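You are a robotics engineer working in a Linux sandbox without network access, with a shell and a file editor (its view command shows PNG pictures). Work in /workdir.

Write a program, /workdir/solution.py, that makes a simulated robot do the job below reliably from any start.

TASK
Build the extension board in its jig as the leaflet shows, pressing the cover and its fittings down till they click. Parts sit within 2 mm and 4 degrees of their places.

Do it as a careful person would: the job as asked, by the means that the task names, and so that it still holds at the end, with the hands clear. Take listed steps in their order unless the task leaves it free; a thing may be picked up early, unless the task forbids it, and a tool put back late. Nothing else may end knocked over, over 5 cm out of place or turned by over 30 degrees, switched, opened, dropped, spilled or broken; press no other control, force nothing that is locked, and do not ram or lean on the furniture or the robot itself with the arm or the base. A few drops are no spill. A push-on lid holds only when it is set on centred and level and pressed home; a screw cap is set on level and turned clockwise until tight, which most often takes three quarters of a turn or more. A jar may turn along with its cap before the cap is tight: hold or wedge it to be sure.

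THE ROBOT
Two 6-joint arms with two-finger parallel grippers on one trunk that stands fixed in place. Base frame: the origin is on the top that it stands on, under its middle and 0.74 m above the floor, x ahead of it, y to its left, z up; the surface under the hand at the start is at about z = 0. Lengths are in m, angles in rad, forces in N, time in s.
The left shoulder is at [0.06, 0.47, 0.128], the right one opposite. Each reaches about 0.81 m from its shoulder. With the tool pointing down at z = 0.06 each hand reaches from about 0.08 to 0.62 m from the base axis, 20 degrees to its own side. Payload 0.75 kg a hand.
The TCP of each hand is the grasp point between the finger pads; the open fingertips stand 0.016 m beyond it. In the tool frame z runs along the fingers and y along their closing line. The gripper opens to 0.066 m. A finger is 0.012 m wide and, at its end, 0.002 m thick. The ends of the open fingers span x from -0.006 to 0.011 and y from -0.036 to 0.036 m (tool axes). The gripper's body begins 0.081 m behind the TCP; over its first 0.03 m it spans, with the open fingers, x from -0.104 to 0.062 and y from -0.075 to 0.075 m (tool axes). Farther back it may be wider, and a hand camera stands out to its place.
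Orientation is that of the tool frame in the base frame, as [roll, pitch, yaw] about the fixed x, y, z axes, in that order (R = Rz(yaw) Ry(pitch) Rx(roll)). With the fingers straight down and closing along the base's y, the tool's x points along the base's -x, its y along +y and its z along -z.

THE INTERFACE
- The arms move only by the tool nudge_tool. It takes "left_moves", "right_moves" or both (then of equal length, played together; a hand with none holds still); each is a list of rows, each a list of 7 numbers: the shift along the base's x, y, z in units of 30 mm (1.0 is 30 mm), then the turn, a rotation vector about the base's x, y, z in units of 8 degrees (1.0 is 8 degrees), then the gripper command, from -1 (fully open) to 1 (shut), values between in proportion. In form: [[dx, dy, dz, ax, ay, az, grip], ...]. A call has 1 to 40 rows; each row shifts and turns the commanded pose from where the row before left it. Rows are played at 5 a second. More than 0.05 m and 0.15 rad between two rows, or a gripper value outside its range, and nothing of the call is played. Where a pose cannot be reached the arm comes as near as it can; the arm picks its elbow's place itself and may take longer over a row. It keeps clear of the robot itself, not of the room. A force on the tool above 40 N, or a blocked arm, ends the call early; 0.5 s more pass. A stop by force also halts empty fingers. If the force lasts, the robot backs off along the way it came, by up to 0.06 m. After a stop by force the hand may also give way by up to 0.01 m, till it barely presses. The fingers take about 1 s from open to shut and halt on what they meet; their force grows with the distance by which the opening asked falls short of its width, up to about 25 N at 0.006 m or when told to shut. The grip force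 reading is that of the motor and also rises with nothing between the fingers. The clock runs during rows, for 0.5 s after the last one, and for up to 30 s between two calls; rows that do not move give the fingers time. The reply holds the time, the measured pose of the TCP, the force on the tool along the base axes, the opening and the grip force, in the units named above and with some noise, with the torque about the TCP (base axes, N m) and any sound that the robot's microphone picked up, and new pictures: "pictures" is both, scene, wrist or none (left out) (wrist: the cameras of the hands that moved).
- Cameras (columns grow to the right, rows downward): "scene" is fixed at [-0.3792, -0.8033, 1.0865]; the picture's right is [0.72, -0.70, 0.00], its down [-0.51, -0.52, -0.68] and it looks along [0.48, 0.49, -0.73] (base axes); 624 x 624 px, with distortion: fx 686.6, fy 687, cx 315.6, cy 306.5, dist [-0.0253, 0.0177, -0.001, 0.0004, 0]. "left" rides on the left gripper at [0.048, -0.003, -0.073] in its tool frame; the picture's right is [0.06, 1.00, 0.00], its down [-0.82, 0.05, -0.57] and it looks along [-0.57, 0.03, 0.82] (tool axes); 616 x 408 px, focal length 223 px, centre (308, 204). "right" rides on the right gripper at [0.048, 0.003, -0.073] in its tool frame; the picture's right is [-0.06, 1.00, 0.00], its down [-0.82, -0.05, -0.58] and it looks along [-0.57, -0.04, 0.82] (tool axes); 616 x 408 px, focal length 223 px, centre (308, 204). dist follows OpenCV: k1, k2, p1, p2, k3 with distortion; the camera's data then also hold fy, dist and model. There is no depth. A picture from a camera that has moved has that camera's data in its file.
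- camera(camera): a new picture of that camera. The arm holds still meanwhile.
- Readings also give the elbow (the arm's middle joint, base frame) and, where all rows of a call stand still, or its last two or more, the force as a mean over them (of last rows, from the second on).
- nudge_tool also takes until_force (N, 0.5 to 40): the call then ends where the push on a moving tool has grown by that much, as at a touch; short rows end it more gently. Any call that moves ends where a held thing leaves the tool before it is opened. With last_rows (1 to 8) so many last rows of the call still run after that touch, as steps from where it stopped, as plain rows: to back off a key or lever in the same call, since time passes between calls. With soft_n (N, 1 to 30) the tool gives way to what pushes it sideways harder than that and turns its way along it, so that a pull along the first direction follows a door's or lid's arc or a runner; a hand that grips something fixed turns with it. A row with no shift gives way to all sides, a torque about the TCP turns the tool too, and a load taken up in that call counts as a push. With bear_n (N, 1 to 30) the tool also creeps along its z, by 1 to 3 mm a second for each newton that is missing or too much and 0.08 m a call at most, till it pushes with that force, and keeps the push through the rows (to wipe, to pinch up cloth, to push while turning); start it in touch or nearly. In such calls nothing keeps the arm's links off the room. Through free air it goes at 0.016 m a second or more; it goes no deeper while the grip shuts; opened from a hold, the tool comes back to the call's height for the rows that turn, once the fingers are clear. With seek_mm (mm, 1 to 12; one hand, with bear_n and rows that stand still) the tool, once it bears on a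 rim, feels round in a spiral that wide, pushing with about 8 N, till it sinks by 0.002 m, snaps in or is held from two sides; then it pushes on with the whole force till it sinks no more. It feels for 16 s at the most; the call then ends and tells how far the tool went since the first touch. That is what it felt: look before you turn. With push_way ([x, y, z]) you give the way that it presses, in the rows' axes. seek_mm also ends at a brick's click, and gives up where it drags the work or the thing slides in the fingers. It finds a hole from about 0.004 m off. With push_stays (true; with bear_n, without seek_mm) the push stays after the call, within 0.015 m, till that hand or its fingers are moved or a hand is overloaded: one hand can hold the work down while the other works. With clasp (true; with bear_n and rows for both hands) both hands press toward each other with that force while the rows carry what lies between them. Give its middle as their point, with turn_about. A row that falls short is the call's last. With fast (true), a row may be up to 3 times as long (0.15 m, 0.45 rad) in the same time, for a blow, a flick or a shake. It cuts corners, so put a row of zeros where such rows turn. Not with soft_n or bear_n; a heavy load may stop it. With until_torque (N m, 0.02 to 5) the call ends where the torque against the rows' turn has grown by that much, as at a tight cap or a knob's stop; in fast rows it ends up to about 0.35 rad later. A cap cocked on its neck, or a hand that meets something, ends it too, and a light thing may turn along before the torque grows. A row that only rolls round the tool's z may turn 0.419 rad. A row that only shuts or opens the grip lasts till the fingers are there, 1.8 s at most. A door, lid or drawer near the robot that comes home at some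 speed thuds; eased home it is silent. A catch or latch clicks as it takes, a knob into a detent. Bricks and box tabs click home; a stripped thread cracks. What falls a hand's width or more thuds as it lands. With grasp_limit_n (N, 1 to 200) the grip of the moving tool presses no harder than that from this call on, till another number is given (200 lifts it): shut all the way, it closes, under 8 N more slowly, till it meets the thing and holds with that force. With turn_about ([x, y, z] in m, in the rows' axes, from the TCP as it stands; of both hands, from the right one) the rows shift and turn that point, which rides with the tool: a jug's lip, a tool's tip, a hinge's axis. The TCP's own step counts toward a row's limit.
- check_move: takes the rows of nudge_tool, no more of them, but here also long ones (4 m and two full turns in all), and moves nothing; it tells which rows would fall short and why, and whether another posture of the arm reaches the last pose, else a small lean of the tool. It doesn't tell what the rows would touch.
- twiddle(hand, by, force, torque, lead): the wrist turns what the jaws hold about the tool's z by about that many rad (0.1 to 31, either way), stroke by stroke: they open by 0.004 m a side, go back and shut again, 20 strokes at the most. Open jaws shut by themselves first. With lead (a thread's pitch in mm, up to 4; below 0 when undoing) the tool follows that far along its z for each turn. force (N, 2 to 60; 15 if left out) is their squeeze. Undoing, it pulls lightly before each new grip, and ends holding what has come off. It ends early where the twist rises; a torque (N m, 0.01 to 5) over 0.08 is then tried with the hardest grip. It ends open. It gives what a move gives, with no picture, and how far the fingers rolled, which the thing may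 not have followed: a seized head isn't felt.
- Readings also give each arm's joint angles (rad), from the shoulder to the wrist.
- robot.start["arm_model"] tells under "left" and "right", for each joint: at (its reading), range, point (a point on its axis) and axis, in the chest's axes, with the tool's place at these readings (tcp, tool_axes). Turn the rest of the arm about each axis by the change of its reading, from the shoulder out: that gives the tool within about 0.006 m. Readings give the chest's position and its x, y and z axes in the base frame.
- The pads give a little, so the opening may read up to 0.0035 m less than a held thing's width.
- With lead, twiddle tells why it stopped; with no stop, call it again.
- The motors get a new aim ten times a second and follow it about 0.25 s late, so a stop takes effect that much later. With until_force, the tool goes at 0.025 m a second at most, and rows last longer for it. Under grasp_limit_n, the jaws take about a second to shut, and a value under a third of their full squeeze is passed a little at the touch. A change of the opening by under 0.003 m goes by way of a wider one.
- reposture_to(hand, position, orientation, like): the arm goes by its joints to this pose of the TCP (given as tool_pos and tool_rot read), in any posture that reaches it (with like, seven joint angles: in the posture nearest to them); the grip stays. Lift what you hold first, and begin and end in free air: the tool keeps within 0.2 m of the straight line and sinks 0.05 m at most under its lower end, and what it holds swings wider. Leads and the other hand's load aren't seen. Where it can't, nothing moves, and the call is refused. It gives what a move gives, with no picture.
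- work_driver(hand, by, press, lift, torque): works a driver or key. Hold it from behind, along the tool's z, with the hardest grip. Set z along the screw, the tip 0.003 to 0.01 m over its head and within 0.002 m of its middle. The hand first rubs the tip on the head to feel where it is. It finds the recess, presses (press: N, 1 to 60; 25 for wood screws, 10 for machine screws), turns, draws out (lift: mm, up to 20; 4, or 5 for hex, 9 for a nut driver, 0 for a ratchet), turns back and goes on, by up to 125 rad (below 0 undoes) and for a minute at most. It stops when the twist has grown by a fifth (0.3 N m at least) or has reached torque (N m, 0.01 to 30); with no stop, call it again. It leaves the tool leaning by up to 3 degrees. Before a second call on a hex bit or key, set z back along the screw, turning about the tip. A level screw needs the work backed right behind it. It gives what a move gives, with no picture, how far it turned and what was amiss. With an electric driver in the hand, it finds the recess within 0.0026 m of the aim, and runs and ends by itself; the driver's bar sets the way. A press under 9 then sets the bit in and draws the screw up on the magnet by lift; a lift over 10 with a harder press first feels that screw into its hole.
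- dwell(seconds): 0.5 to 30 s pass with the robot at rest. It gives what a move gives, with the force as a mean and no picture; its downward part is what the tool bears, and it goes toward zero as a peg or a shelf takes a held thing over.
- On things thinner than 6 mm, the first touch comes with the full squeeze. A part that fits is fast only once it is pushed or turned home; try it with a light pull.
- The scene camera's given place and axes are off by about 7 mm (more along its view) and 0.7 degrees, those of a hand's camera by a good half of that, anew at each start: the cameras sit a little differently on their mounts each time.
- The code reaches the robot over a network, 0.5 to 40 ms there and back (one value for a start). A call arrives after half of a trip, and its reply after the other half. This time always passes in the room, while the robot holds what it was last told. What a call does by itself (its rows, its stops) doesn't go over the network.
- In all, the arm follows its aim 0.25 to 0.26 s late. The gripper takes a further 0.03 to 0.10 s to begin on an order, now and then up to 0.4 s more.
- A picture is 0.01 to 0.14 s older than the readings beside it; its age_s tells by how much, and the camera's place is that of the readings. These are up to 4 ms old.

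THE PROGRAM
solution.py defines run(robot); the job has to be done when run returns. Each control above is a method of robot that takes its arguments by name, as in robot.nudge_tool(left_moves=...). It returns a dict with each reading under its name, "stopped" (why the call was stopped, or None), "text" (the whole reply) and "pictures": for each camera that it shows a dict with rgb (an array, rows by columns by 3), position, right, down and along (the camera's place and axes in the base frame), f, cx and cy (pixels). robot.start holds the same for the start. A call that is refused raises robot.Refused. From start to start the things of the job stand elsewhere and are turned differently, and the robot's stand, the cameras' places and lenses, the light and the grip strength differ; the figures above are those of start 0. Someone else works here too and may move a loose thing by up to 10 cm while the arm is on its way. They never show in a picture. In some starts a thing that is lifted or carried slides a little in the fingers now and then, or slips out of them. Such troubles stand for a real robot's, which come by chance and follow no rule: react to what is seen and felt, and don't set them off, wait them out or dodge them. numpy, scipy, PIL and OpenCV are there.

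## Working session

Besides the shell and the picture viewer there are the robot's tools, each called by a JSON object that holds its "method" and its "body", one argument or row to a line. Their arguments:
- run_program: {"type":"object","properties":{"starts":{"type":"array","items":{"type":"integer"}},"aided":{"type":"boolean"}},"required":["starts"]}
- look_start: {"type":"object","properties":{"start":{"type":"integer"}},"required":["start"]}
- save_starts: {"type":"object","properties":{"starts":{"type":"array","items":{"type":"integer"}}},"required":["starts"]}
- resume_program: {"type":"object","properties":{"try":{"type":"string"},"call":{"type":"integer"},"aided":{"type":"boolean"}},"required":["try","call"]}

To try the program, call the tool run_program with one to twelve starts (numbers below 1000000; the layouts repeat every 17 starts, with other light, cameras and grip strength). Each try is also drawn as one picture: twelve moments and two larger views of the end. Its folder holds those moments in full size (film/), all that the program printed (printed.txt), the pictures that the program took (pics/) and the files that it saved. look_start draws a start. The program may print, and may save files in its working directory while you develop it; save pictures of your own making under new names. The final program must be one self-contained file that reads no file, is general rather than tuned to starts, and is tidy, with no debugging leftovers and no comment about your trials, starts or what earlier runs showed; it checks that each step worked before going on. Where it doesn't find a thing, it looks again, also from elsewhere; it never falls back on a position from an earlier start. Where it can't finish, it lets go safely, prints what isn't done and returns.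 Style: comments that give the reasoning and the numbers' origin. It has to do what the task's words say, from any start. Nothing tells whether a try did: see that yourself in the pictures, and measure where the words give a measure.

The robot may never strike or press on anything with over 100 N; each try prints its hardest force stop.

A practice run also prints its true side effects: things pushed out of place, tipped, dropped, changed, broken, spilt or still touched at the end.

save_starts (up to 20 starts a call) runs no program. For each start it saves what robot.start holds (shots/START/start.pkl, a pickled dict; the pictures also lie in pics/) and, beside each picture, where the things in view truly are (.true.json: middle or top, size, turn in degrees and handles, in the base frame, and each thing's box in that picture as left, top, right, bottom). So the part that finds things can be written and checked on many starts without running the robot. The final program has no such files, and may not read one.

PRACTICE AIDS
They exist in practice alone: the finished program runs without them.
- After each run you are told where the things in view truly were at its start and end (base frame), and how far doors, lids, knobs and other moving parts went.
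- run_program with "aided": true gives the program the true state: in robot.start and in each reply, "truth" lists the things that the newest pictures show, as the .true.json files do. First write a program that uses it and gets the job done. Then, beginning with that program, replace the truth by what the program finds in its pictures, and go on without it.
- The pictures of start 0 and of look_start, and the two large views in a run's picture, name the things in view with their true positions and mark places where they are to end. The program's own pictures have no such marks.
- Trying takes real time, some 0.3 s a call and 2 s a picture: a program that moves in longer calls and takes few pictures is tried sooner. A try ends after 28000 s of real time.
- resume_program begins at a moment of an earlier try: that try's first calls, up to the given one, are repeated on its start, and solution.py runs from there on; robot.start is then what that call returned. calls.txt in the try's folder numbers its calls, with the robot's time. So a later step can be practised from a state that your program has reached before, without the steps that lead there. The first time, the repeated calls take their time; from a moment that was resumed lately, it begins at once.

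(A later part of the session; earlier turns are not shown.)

```bash
cd /workdir && ls && cat inject.txt && grep -n "SHUNNED" -r src/ && wc -l src/*
```

```text
__pycache__
b1.py
b2.py
b3.py
b4.py
build.py
bundle.py
c1.py
closeset.pkl
cm2.pkl
cm3.pkl
crop.py
cs.py
d1.py
d2.py
d3.py
d4.py
d5.py
data.py
dev.py
e1.py
e28.py
e29.py
e30.py
e31.py
e32.py
e33.py
e34.py
e35.py
e36.py
e40.py
e41.py
e42.py
ed.py
ev.sh
f1.py
f2.py
fin.py
g1.py
g2.py
g3.py
g4.py
inject.off
inject.txt
j1.py
j2.py
j3.py
k1.py
k2.py
k3.py
k4.py
kin0.py
l1.py
lay.py
lg.py
m1.py
m2.py
m3.py
mkset.py
mont.py
o0
o1
old
p1.py
pics
pm.py
q1.py
q2.py
q3.py
q4.py
r_gl.py
r_small.py
r_strip.py
refine.py
restcases.pkl
rp.py
rr0.pkl
rr1.pkl
rs.py
rs0.pkl
rs1.pkl
runs
rv.py
rw.py
s1.py
sg.py
sg2.py
shots
side.py
sideset.pkl
sl.py
solution.py
src
st1.py
start0
sw.pkl
t1.py
t2.py
t3.py
tb.py
tb2.py
tb3.py
tl.py
v
vis.py
w1.py
w2.py
x1.py
x10.py
x11.py
x12.py
x13.py
x2.py
x3.py
x4.py
x5.py
x5r.py
x6.py
x6r.py
x7.py
x8.py
x9.py
y1.py
y2.py
y3.py
z1.py
z10.py
z11.py
z12.py
z13.py
z14.py
z15.py
z16.py
z17.py
z18.py
z19.py
z2.py
z20.py
z21.py
z22.py
z23.py
z24.py
z25.py
z26.py
z27.py
z28.py
z29.py
z3.py
z30.py
z31.py
z4.py
z5.py
z6.py
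z7.py
z8.py
z9.py
3 4 6 7 8 9 10 11 12
src/h_room.py:14:SHUNNED = ((65, 470, 109, 78), (60, 470, 79, 195), (65, -470, 109, 78), (60, -470, 79, 195))
src/h_room.py:125:        boxes = [(flat(x, y), (0, 0, height), radius) for x, y, radius, height in self.fixtures() + SHUNNED]
      0 src/__pycache__
     85 src/a_geom.py
     85 src/b_mesh.py
    194 src/c_models.py
    257 src/d_vision.py
     38 src/e_kinematics.py
    224 src/f_arm.py
     72 src/g_calibration.py
    310 src/h_room.py
    211 src/i_search.py
    355 src/j_lookout.py
    509 src/k_job.py
   2340 totalgrep: src/__pycache__/h_room.cpython-313.pyc: binary file matches
wc: src/__pycache__: Is a directory
```

```bash
cd /workdir && cat src/f_arm.py
```

```text
from e_kinematics import *
#<
# ---------------------------------------------------------------------------------------------
# One arm. Its joints are springs with friction, so each is aimed beyond its goal by its sag and by
# what friction holds back. Rows only shift the robot's aim, so `aim` is an estimate of it, which
# every miss corrects.
# ---------------------------------------------------------------------------------------------

DESCENT = np.array([1, 1, 1, 0, -1, 1])                 # the way each joint turns in a fine approach
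STIFFNESS = np.array([43, 265, 227, 78, 37, 10]) * 1e3  # N mm per rad
WIDEST = 66                                             # mm between the open fingers


class Setback(Exception):
    """A step did not go as planned; the job recovers and tries that step again."""


def sag(q):
    """How far the weight of upper arm, forearm and hand turns the joints from their aim."""
    upper, fore, hand = np.sin(np.cumsum(q[[1, 2, 4]]) + [0.2, 0, 0])
    return np.array([0, 17 * upper + 9 * fore + 4 * hand, 12 * fore, 0, 5 * hand, 0]) / 1000


def aim_for(q, ways):
    """The aim that brings the joints to q, turning these ways. Friction grows with the load."""
    friction = np.array([4, 3, 5, 2, 1.5, 6]) / 1000 + np.abs(sag(q)) * [0, 0.45, 0.25, 0, 0, 0]
    return q - sag(q) + ways * friction


def finger_body(gap):
    return [(mesh, pose(Y * side * gap / 2)) for side, mesh in FINGERS.items()]


def carriage_corners(gap, side):
    """The bracket that joins a finger to the gripper's rail, in the tool's frame."""
    outline = ((17, -38), (25.5, -47), (29, -56), (22, -66), (-24, -66), (-19, -38))
    return np.array([[x, side * (gap / 2 + y), z] for x, z in outline for y in (4.5, 35)])


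class Arm:
    def __init__(self, robot, hand):
        self.robot, self.hand = robot, hand
        self.side = 1 if hand == "left" else -1
        self.shoulder = np.array([60.0, 470 * self.side, 128])
        self.offsets = np.zeros(6)  # the true angles less the read ones
        self.stand = np.eye(4)      # how the whole arm is tilted and raised over the table
        self.ways = np.zeros(6)     # the way in which each joint has turned last
        self.adrift = False         # whether the robot has changed its aim by itself
        self.opening, self.heard = WIDEST, ""
        self.held, self.width = None, 0  # (thing, its pose in the tool), and the gap that it leaves
        self.anchor = None               # its pose in the camera as it was taken, or after a slide
        self.mishaps = []                # the tool's poses at the setbacks of the present step
        self.read(robot.start)
        self.aim = self.q - sag(self.q)
        picture = robot.start["pictures"][hand]
        axes = Rotation.from_matrix(np.transpose([picture[name] for name in ("right", "down", "along")]))
        self.mount = inv(self.tool) @ pose(1000 * np.array(picture["position"]), axes.as_matrix())

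    def read(self, reply):
        turn = Rotation.from_euler("xyz", reply[self.hand + "_tool_rot"]).as_matrix()
        # The joint angles are read in coarse steps; the tool's pose gives them more finely.
        self.q = inverse(self.shoulder, pose(1000 * np.array(reply[self.hand + "_tool_pos"]), turn))
        self.gap = 1000 * reply[self.hand + "_finger_gap"]
        self.reply = reply

    def tool_at(self, q, screws=None):
        return self.stand @ forward(self.shoulder, q + self.offsets, screws)

    @property
    def tool(self):
        return self.tool_at(self.q)

    def carry_along(self):
        if self.held:
            thing, in_tool = self.held
            thing.T = self.tool @ in_tool

    def joints(self, T):
        """The readings at which the tool truly has this pose, with the wrist's roll wrapped."""
        return wrap(inverse(self.shoulder, inv(self.stand) @ T) - self.offsets)

    def spare(self, T):
        """The least angle by which a joint could still turn at this pose; negative out of reach."""
        q = self.joints(T)
        return min((q - LOWEST).min(), (HIGHEST - q).min())

    def within_reach(self, T, reach=592):
        """The pose, drawn level toward the shoulder if the wrist would be farther than `reach`."""
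        wrist = T[:3, 3] - HAND * T[:3, 2] - self.shoulder
        share = np.sqrt(max(reach ** 2 - wrist[2] ** 2, 1)) / np.hypot(*wrist[:2])
        return pose(wrist * [1, 1, 0] * min(share - 1, 0)) @ T

    def holds(self):
        """Whether the thing that was taken is still between the fingers."""
        return self.held is not None and abs(self.gap - self.width) < 4

    def nudge(self, rows, picture=False, **options):
        """Plays rows of [shift, turn] in the robot's units and tells why they were stopped, if so."""
        grip = float(np.clip(1 - 2 * self.opening / WIDEST, -1, 1))
        self.read(self.robot.nudge_tool(**{self.hand + "_moves": [[*row, grip] for row in rows]},
                                        pictures="wrist" if picture else "none", **options))
        self.carry_along()
        self.heard += " " + (self.reply.get("heard") or "")
        return self.reply["stopped"]

    def play(self, aims, rest=0, picture=False):
        """Plays one row for each aim and `rest` still ones."""
        rows, before = [], forward(self.shoulder, self.aim)
        for aim in list(aims) + [aims[-1] if len(aims) else self.aim] * rest:
            self.aim, after = aim, forward(self.shoulder, aim)
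            shift, turn = (after - before)[:3, 3], rotvec(after[:3, :3] @ before[:3, :3].T)
            count = 1 + int(max(np.linalg.norm(shift) / 48, np.linalg.norm(turn) / 0.145))  # a row's limits
            rows += [np.r_[shift / 30 / count, turn / (8 * DEG) / count].tolist()] * count
            before = after
        for first in range(0, len(rows), 40):
            why = self.nudge(rows[first:first + 40], picture and first + 40 >= len(rows))
            if why:
                # The robot now aims at where it was stopped, and the arm settles round that.
                self.nudge([[0] * 6] * 4)
                self.aim, self.ways, self.adrift = self.q - sag(self.q), np.zeros(6), True
                raise Setback(f"the {self.hand} arm was {why}")
            if self.held and not self.holds():
                self.adrift = True
                raise Setback(f"the {self.hand} hand has lost its load")

    def learn(self, wanted, share):
        """Friction explains a miss of 0.02 rad at most; more than that is a touch."""
        self.aim = self.aim - share * np.clip(wrap(wanted - self.q), -0.02, 0.02)

    def follow(self, path, picture=False):
        """Moves through free air along joint angles, a row for each. It ends 2 mm or so off."""
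        aims = []
        for before, q in zip([self.q, *path], path):
            self.ways = np.where(np.abs(q - before) > 0.002, np.sign(q - before), self.ways)
            aims.append(aim_for(q, self.ways))
        self.play(aims, 1 + picture, picture)
        if self.adrift or np.abs(wrap(path[-1] - self.q)).max() > 0.08:
            trace('EV adrift', 1000 * wrap(path[-1] - self.q))  #dev
            self.aim, self.adrift = aim_for(self.q, self.ways), False
        else:
            self.learn(path[-1], 0.3)

    def line(self, goal, step):
        """Joint angles along the straight way to a pose, `step` mm or 4 degrees apart."""
        start = self.tool
        shift, turn = (goal - start)[:3, 3], rotvec(goal[:3, :3] @ start[:3, :3].T)
        count = int(max(np.linalg.norm(shift) / step, np.linalg.norm(turn) / (4 * DEG))) + 1
        path = [self.joints(pose(start[:3, 3] + share * shift, rot(share * turn) @ start[:3, :3]))
                for share in np.arange(1, count + 1) / count]
        return np.unwrap([self.q] + path, axis=0)[1:]

    def move(self, goal, step=10, picture=False):
        self.follow(self.line(goal, step), picture)

    def home_in(self, goal, tolerance, point=FINGERTIP):
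        """Brings `point` of the tool to within `tolerance` mm of the upright line through its place.

        Small corrections are lost in the friction, but a whole approach repeats to 1 mm or better.
        So the aim backs off upward and sideways till every joint has turned round, and comes again.
        """
        q, self.ways = self.joints(goal), DESCENT
        end = forward(self.shoulder, aim_for(q, DESCENT))
        back = 20 * Z + 0.016 * np.cross(end[:3, 3] - self.shoulder, Z)
        excess = []
        for tries in range(9):
            self.play([inverse(self.shoulder, self.within_reach(pose(share * back) @ end, 603))
                       for share in (1, 1, 0.65, 0.38, 0.18, 0.06, 0)], 1)
            self.learn(q, max(0.7 - 0.15 * tries, 0.4))  # later misses are mostly scatter
            miss = carry(goal, point) - carry(self.tool, point)
            turn = np.linalg.norm(rotvec(goal[:3, :3] @ self.tool[:3, :3].T) * [0.5, 0.5, 1])
            trace('home', miss, turn / DEG)  #dev
            if max(np.hypot(*miss[:2]), abs(miss[2]) - 2, turn / (0.7 * DEG)) < tolerance + 0.07 * tries:
                break
            excess.append(-miss[2])
            if tries > 1 and min(excess[-3:]) > max(2.5, excess[-3] - 2.5):  # too high, and getting no lower
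                self.adrift = True
                raise Setback(f"something is in the way of the {self.hand} hand")

    def lower(self, depth, lead=6):
        """Goes straight down by `depth` mm and tells how many are left if something stops it.

        The aim leads by `lead` mm at most, and presses with a little under 1 N for each.
        """
        top, start, asked, went = self.tool[2, 3], forward(self.shoulder, self.aim), 0, 0
        while depth - went > 0.4 and asked - went < lead - 1.5:
            step = min(depth - went + 0.2, lead - (asked - went))
            sunk = asked + np.linspace(0, step, int(step / 1.5) + 2)[1:]
            self.play([inverse(self.shoulder, pose(-Z * s) @ start) for s in sunk], 1)
            asked, went = asked + step, top - self.tool[2, 3]
        return depth - went

    def seek(self):
        """Has the robot feel round for the hole under the held part and push the part down it."""
        why = self.nudge([[0] * 6] * 2, bear_n=5, seek_mm=4, push_way=[0, 0, -1])
        trace('EV seek', why and why[24:60], self.reply.get(f'the {self.hand} tool went since the first touch'))  #dev
        self.aim, self.ways, self.adrift = self.q, np.zeros(6), True

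    def pushed(self, aim, force):
        """An aim changed so that the joints' springs add a force straight down at the fingertips."""
        screws = []
        tip = carry(self.tool_at(self.q, screws), FINGERTIP)
        return aim + np.array(screws) @ np.r_[-Z, np.cross(tip, -Z)] * force / STIFFNESS

    def grip(self, opening, picture=False):
        """The fingers take a second for their whole way and may start late; a row lasts 0.2 s."""
        rows = 2 + int(5 * abs(opening - self.opening) / WIDEST)
        self.opening = opening
        self.play([], rows, picture)

    def view(self, fingers=False):
        """A picture from here, less what the gripper hides (but for `fingers`, its blades)."""
        if self.hand not in (self.reply.get("pictures") or ()):
            self.play([], 1, picture=True)
        view = View(self.reply["pictures"][self.hand], self.tool @ self.mount)
        view.arm, view.q = self, self.q
        mask = np.zeros(view.hidden.shape, np.uint8)
        hulls = [carriage_corners(self.gap, side) for side in FINGERS]
        if not fingers:
            hulls += [carry(place, mesh.corners) for mesh, place in finger_body(self.gap)]
        for corners in hulls:
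            uv = np.clip(view.project(carry(inv(self.mount), corners)), -3000, 3000)
            cv2.fillConvexPoly(mask, cv2.convexHull(uv.round().astype(np.int32)), 1)
        view.hidden = cv2.dilate(mask, np.ones((5, 5), np.uint8)) > 0
        return view
```

```bash
cd /workdir && cat src/h_room.py
```

```text
from g_calibration import *
#<
# ---------------------------------------------------------------------------------------------
# The room as boxes, the hand as points, and the choice of grasps and ways that keep them apart.
# ---------------------------------------------------------------------------------------------

NEAR = 20       # mm beyond which an obstacle is of no concern
CRUISE = 40     # least height of a travelling hand: over any loose part, wherever it was put
# What stands of the robot on the table, as (x, y, radius, height): the mast, and for each arm its
# base plate and column.
FIXTURES = ((0, 0, 58, 110), (-25, 0, 57, 600),
            (40, 470, 108, 24), (60, 470, 72, 180), (40, -470, 108, 24), (60, -470, 72, 180))
# The robot itself keeps its hands out of this space round each column, as check_move tells.
SHUNNED = ((65, 470, 109, 78), (60, 470, 79, 195), (65, -470, 109, 78), (60, -470, 79, 195))
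# The jig is part of the bench, which is therefore given in its frame: the middle and half size of the
# top and of the wall behind it, and the lamps' posts at its far corners.
BENCH, WALL = ((0, 30), (600, 400)), ((0, 480), (1500, 50))
POSTS = ((575, 380), (-575, 380), (-645, 380))


class Thing:
    """One object with its best known pose."""

    def __init__(self, rest, T):
        self.kind, self.rest, self.T = rest.kind, rest, T
        self.sighting = None     # the best one: (arm, joint angles, pose in the camera)
        self.distance = np.inf   # from which that was taken
        self.merit = 0           # how well it has matched at best
        self.confirmed = None, 0  # the last picture that it was fitted to, and how well it matched
        self.lead = 0            # by how much its present turn has matched better than any other
        self.doubt = None        # if it may lie tilted: the covariance of its pose, in the base frame
        self.seat = None         # its pose in the board's frame, once it is built in


def box_points(low, high, spacing):
    """Points on the edges and faces of a box."""
    axes = [np.linspace(a, b, int((b - a) / spacing) + 2) for a, b in zip(low, high)]
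    points = np.stack(np.meshgrid(*axes), -1).reshape(-1, 3)
    return points[((points == low) | (points == high)).any(1)]


# The gripper's rail, its two camera brackets and the wrist, within the stated outline.
GRIPPER = np.vstack([box_points(low, high, 22) for low, high in (
    ((-28, -76, -111), (28, 76, -66)), ((-104, -26, -125), (64, 26, -72)), ((-45, -45, -230), (45, 45, -125)))])


@functools.lru_cache(64)
def hand_points(gap):
    points = [GRIPPER]
    for side, (mesh, place) in zip(FINGERS, finger_body(gap)):
        root, tip = carry(place, mesh.faces[0][0][::-1]), carry(place, mesh.faces[-1][0])
        for share in (0, 0.07, 0.14, 0.22, 0.31, 0.42, 0.55, 0.75, 1):
            ring = tip + share * (root - tip)
            points += [ring, (ring + np.roll(ring, 1, 0)) / 2]
        points.append(carriage_corners(gap, side))
    return np.vstack(points)


def load_points(kind):
    return box_points(kind.mesh.low, kind.mesh.high, 14)


def overlap(a, b):
    """Whether two parts are taken to lie deep in each other."""
    def share(inner, outer):
        mesh, points = outer.kind.mesh, carry(inv(outer.T) @ inner.T @ inv(inner.rest.T), inner.rest.probes - 3 * Z)
        return ((points > mesh.low - 3) & (points < mesh.high + 1)).all(1).mean()

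    stacked = a.kind is not b.kind and (a.kind in (SHELL, COVER) or b.kind in (SHELL, COVER))
    return bool(a.kind.grips and b.kind.grips) and not stacked and max(share(a, b), share(b, a)) > 0.4


class Room:
    def __init__(self):
        self.things, self.random = [], np.random.default_rng(0)

    def holds(self, points, margin=10):
        """Whether these points lie on the bench, within the stretch that the arms serve."""
        held = (np.abs(points[:, :2] - (320, 0)) < (350, 740)).all(1)
        for jig in self.loose(JIG):
            held &= (np.abs(carry(inv(jig.T), points[:, :3])[:, :2] - BENCH[0]) + margin < BENCH[1]).all(1)
        return held

    def fixtures(self):
        return FIXTURES + tuple((*carry(jig.T, [x, y, 0])[:2], 18, 900) for jig in self.loose(JIG) for x, y in POSTS)

    def loose(self, kind):
        return [thing for thing in self.things if thing.kind is kind and thing.seat is None]

    def built(self):
        return [thing for thing in self.things if thing.seat is not None]

    def height(self, points, kind):
        """The height at which a part's foot would rest at these points."""
        height = np.zeros(len(points))
        for thing in self.things if kind.grips else ():
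            if thing.kind in (STAND, BLOCK, JIG) or thing.kind in (SHELL, COVER) and thing.seat is not None:
                low, high = thing.kind.mesh.blocks[0]
                local = carry(inv(thing.T), points[:, :3])[:, :2]
                over = ((local > low[:2]) & (local < high[:2])).all(1)
                sunk = 0
                if thing.kind is RACKS.get(kind):  # a strip fits its slot only with its middle at the slot's
                    sunk = SLOT * (np.abs(local[over, 0]) < 45) if thing.kind is STAND else kind.depth
                height[over] = np.maximum(height[over], thing.T[2, 3] + high[2] - sunk)
        return height

    def dropped(self, kind, T):
        """The pose in which a part comes to lie from T: over all else, with its middle lowest."""
        mesh = kind.mesh
        middle = carry(T, (mesh.low + mesh.high) / 2)
        points = np.vstack([carry(T, mesh.corners + share * (mesh.successors - mesh.corners)) - middle
                            for share in np.arange(0, 1, min(12 / kind.radius, 0.5))])
        # A brush of 1.5 mm with an edge may be an error of the position, so the part is shrunk by that.
        inner = (points @ T[:3, :3] * (1 - 3 / (mesh.high - mesh.low))) @ T[:3, :3].T + middle
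        sky = View.from_above(1)
        below = [(thing.kind.mesh, inv(sky.camera) @ thing.T) for thing in self.things
                 if thing.kind is not LEAFLET and (thing.kind is not kind or thing.seat is not None)]
        ground = np.maximum(sky.camera[2, 3] - sky.cast(below, sky.project(carry(inv(sky.camera), inner)))[1], 0)
        z, a, b = optimize.linprog([1, 0, 0], -np.c_[np.ones(len(points)), points[:, :2]], points[:, 2] - ground,
                                   bounds=[(0, None), (-0.6, 0.6), (-0.6, 0.6)]).x
        return pose(np.r_[middle[:2], z], rot(np.arctan([b, -a, 0]))) @ pose(-middle) @ T

    def obstacles(self, skip=()):
        """Boxes, some with rounded upright edges: (pose of the middle, half size, rounding)."""
        boxes = [(flat(x, y), (0, 0, height), radius) for x, y, radius, height in self.fixtures() + SHUNNED]
        boxes += [(jig.T @ flat(*WALL[0]), (*WALL[1], 900), 0) for jig in self.loose(JIG)]
        for thing in self.things:
            if thing.kind is LEAFLET:  # its leaning face and its prop, 8 mm thicker than they are
                face = thing.T @ pose(turn=rot(-X * LEAFLET_LEAN))
                boxes += [(face @ pose((0, 5, 153)), (218, 13, 161), 0),
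                          (thing.T @ pose((0, 140, 0)), (218, 61, 150), 0)]
            elif thing not in skip:
                boxes += [(thing.T @ pose((low + high) / 2), (high - low) / 2, 0)
                          for low, high in thing.kind.mesh.blocks]
        return Obstacles(boxes)

    def free_spots(self, thing, rest):
        """Poses on bare table near a thing, with 25 mm round it for the fingers."""
        corners = carry(rest.T, thing.kind.mesh.corners)
        half = np.r_[corners.max(0)[:2] + 15, 0]
        ground, obstacles = box_points(5 * Z - half, 5 * Z + half, 12), self.obstacles([thing])
        places = [(x, y) for x in range(120, 500, 30) for y in range(-570, 571, 30)]
        spots = []
        for x, y in sorted(places, key=lambda place: np.linalg.norm(thing.T[:2, 3] - place)):
            yaw = self.random.uniform(0, np.pi)
            for turn in (yaw, yaw + QUARTER):
                points = carry(flat(x, y, 0, turn), ground)
                if (obstacles.gaps(points)[1:] > 10).all() and self.holds(points, 60).all():
                    spots += [flat(x, y, 0, turn + half_turn) @ rest.T for half_turn in (0, np.pi)]
            if len(spots) >= (80 if rest.upright else 8):
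                break
        return spots


class Obstacles:
    def __init__(self, boxes):
        poses, self.halves, self.roundings = (np.array(column, float) for column in zip(*boxes))
        self.turns, self.middles = poses[:, :3, :3], poses[:, :3, 3]
        self.extents = np.einsum("bij,bj->bi", np.abs(self.turns), self.halves) + NEAR + self.roundings[:, None]

    def gaps(self, points):
        """The points' least distance from the table and from each box near them."""
        gaps, low, high = [points[:, 2].min()], points.min(0), points.max(0)
        for b in np.flatnonzero(((self.middles - self.extents < high) & (self.middles + self.extents > low)).all(1)):
            near = points[(np.abs(points - self.middles[b]) < self.extents[b]).all(1)]
            if len(near):
                out = np.abs((near - self.middles[b]) @ self.turns[b]) - self.halves[b]
                side = (np.hypot(*np.maximum(out[:, :2], 0).T) + np.minimum(out[:, :2].max(1), 0)
                        - self.roundings[b])
                out = np.c_[side, out[:, 2]]
                gaps.append((np.hypot(*np.maximum(out, 0).T) + np.minimum(out.max(1), 0)).min())
        return np.array(gaps)

    def crowding(self, points):
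        """A cost that is slight for gaps over 4 mm and grows steeply as they close."""
        return np.exp(np.minimum((2 - self.gaps(points)) / 1.2, 12)).sum()

    def opening(self, tool, width):
        """(cost, opening) of the fingers round a part: they like 8 mm a side and make do with 3.5."""
        openings = [(penalty, min(width + extra, WIDEST)) for extra, penalty in ((16, 0), (12, 0.1), (7, 0.7))]
        return min((penalty + self.crowding(carry(tool, hand_points(opening))), opening)
                   for penalty, opening in openings)


def raised(T, height):
    return pose(Z * height) @ T


def joint_path(arm, corners):
    """Joint angles through these postures, in rows of at most 25 mm and 0.11 rad."""
    path = []
    for a, b in zip(corners, corners[1:]):
        poses = [arm.tool_at(a + share * (b - a)) for share in np.linspace(0, 1, 5)]
        steps = np.array([to_twist(inv(p) @ q) for p, q in zip(poses, poses[1:])])
        count = int(4 * max(np.linalg.norm(steps[:, :3], axis=1).max() / 25,
                            np.linalg.norm(steps[:, 3:], axis=1).max() / 0.11) + 0.99)
        path += [a + (b - a) * k / count for k in range(1, count + 1)]
    return path or corners[-1:]


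def plan_way(arm, goal, obstacles, points):
    """The shortest of many ways to a pose that keeps `points` of the tool 15 mm off everything."""
    random = np.random.default_rng(0)

    def clearance(path):
        cloud = np.vstack([carry(arm.tool_at(q), points) for q in path])
        return min(obstacles.gaps(cloud).min(), cloud[:, 2].min() - CRUISE + 15)

    def above(T, q, height):
        higher = arm.joints(arm.within_reach(raised(T, height))) if height > 0 else q
        return q + wrap(higher - q)

    # From close quarters the way leads straight up first; into them, straight down.
    ends = (arm.tool, arm.q), (goal, arm.joints(goal))
    clear = [max((above(T, q, height) for height in range(0, 90, 10)), key=lambda q: min(clearance([q]), 12))
             for T, q in ends]
    wanted, heights = min(15, clearance(clear) - 2), [arm.tool_at(q)[2, 3] for q in clear]
    ways = [clear]
    for level in min(heights) + np.arange(0, 200, 12):
        up, down = (above(T, q, max(level, height) - T[2, 3]) for (T, q), height in zip(ends, heights))
        ways.append([up, down])
        for _ in range(12):
            # Detours, with the wrist's roll done early, late or at a spot where a long part has room.
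            waist = (up[0] + down[0]) / 2 + random.uniform(-1, 1) * (abs(up[0] - down[0]) / 2 + 0.3)
            place = arm.shoulder * [1, 1, 0] + rot(Z * waist) @ [random.uniform(190, 520), 0, level]
            via = arm.joints(arm.within_reach(pose(place, DOWN)))
            rolls = [np.r_[via[:5], up[5] + share * (down[5] - up[5])]
                     for share in np.sort(np.clip(random.uniform(-0.7, 1.7, 2), 0, 1))]
            ways.append([up, *rolls, down])

    def length(corners):
        places = [arm.tool_at(q)[:3, 3] for q in (clear[0], *corners, clear[1])]
        return np.linalg.norm(np.diff(places, axis=0) * [1, 1, 2], axis=1).sum()

    best = (-np.inf, None)
    for corners in sorted(ways, key=length):
        room = clearance(joint_path(arm, [clear[0], *corners, clear[1]]))
        best = max(best, (room, corners), key=lambda entry: entry[0])
        if best[0] >= wanted:
            break
    if best[0] < min(wanted, 3):
        raise Setback(f"the {arm.hand} arm has no clear way")
    return joint_path(arm, [arm.q, *best[1], ends[1][1]])


class Grasp:
    """One way to hold a part: `tool` is the tool's pose in the part's frame."""

    def __init__(self, tips, turn, width, lean, cost):
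        self.width, self.cost = width, cost
        self.tool = pose(tips, rot(Z * turn) @ rot(Y * lean) @ DOWN) @ pose(-FINGERTIP)


@functools.cache
def grasps_of(kind, upright):
    """An upright part is held as it will be built in; a fallen one anyhow, by its upper part."""
    if upright:
        slides = np.array([0, -0.5, 0.5, -1, 1]) * kind.slide if kind.slide else [0]
        # The corner of a leaning fingertip, 5 mm from its middle, hangs lower.
        return [Grasp(kind.grip_at + [slide, 0, 5 * abs(np.sin(lean))], turn + flip, width, lean, (slide / 35) ** 2)
                for turn, width in kind.grips for flip in (0, np.pi)
                for lean in np.arange(-36, 37, 6) * DEG for slide in slides]
    grips = [(QUARTER, 16)] if kind in STRIPS.values() else kind.grips  # a strip's tab, by its ends
    return [Grasp(kind.grip_at + 4 * Z - rot(Z * (turn + flip)) @ rot(Y * lean) @ Z * depth,
                  turn + flip, width, lean, cost)
            for turn, width in grips for flip in (0, np.pi) for lean in np.arange(-180, 180, 5) * DEG
            for depth, cost in ((3, 0), (1, 1.5), (-1, 5))]


def strain(arm, T):
    """A cost for leaning, for working near a joint's end, and for doing again what has gone wrong."""
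    lean = np.pi - tilt_of(T)
    if lean > 56 * DEG:  # the gripper's body would meet the table
        return np.inf
    spare = min(arm.spare(T), arm.spare(raised(T, 30)))
    repeats = sum(np.linalg.norm((T - other)[:2, 3]) < 70 and np.trace(T[:3, :3] @ other[:3, :3].T) > 2.85
                  for other in arm.mishaps)  # a trace of 2.85 is a turn of 22 degrees
    return np.inf if spare < 0.03 else 0.06 / spare + (lean / (17 * DEG)) ** 2 + 0.4 * repeats ** 3


Transfer = collections.namedtuple("Transfer", "cost arm grasp tool opening target")
NO_TRANSFER = Transfer(np.inf, *[None] * 5)


def plan_transfer(arms, thing, targets, obstacles, kept=None):
    """The best way to bring a thing to one of `targets`.

    A change from the `kept` one needs new pictures. These scatter more for a fallen part, so the
    change has to gain more there.
    """
    options = []
    for arm, grasp in itertools.product(arms, grasps_of(thing.kind, thing.rest.upright)):
        tool = thing.T @ grasp.tool
        cost = grasp.cost + strain(arm, tool)
        if kept and arm is kept.arm and (apart(tool, kept.tool) < [15, 10 * DEG]).all():
            cost -= 1 if thing.rest.upright else 4
        if cost < np.inf:
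            options += [(cost + strain(arm, T @ grasp.tool), arm, grasp, T) for T in targets]

    taking = functools.cache(lambda grasp: obstacles.opening(thing.T @ grasp.tool, grasp.width))
    best = NO_TRANSFER
    for cost, arm, grasp, T in sorted(options, key=lambda option: option[0]):
        if cost >= best.cost:
            break
        cost += taking(grasp)[0]
        if cost < best.cost:
            cost += obstacles.opening(raised(T, 2.5 * thing.kind.clicks) @ grasp.tool, grasp.width)[0]
        if cost < best.cost:
            best = Transfer(cost, arm, grasp, thing.T @ grasp.tool, taking(grasp)[1], T)
    return best
```

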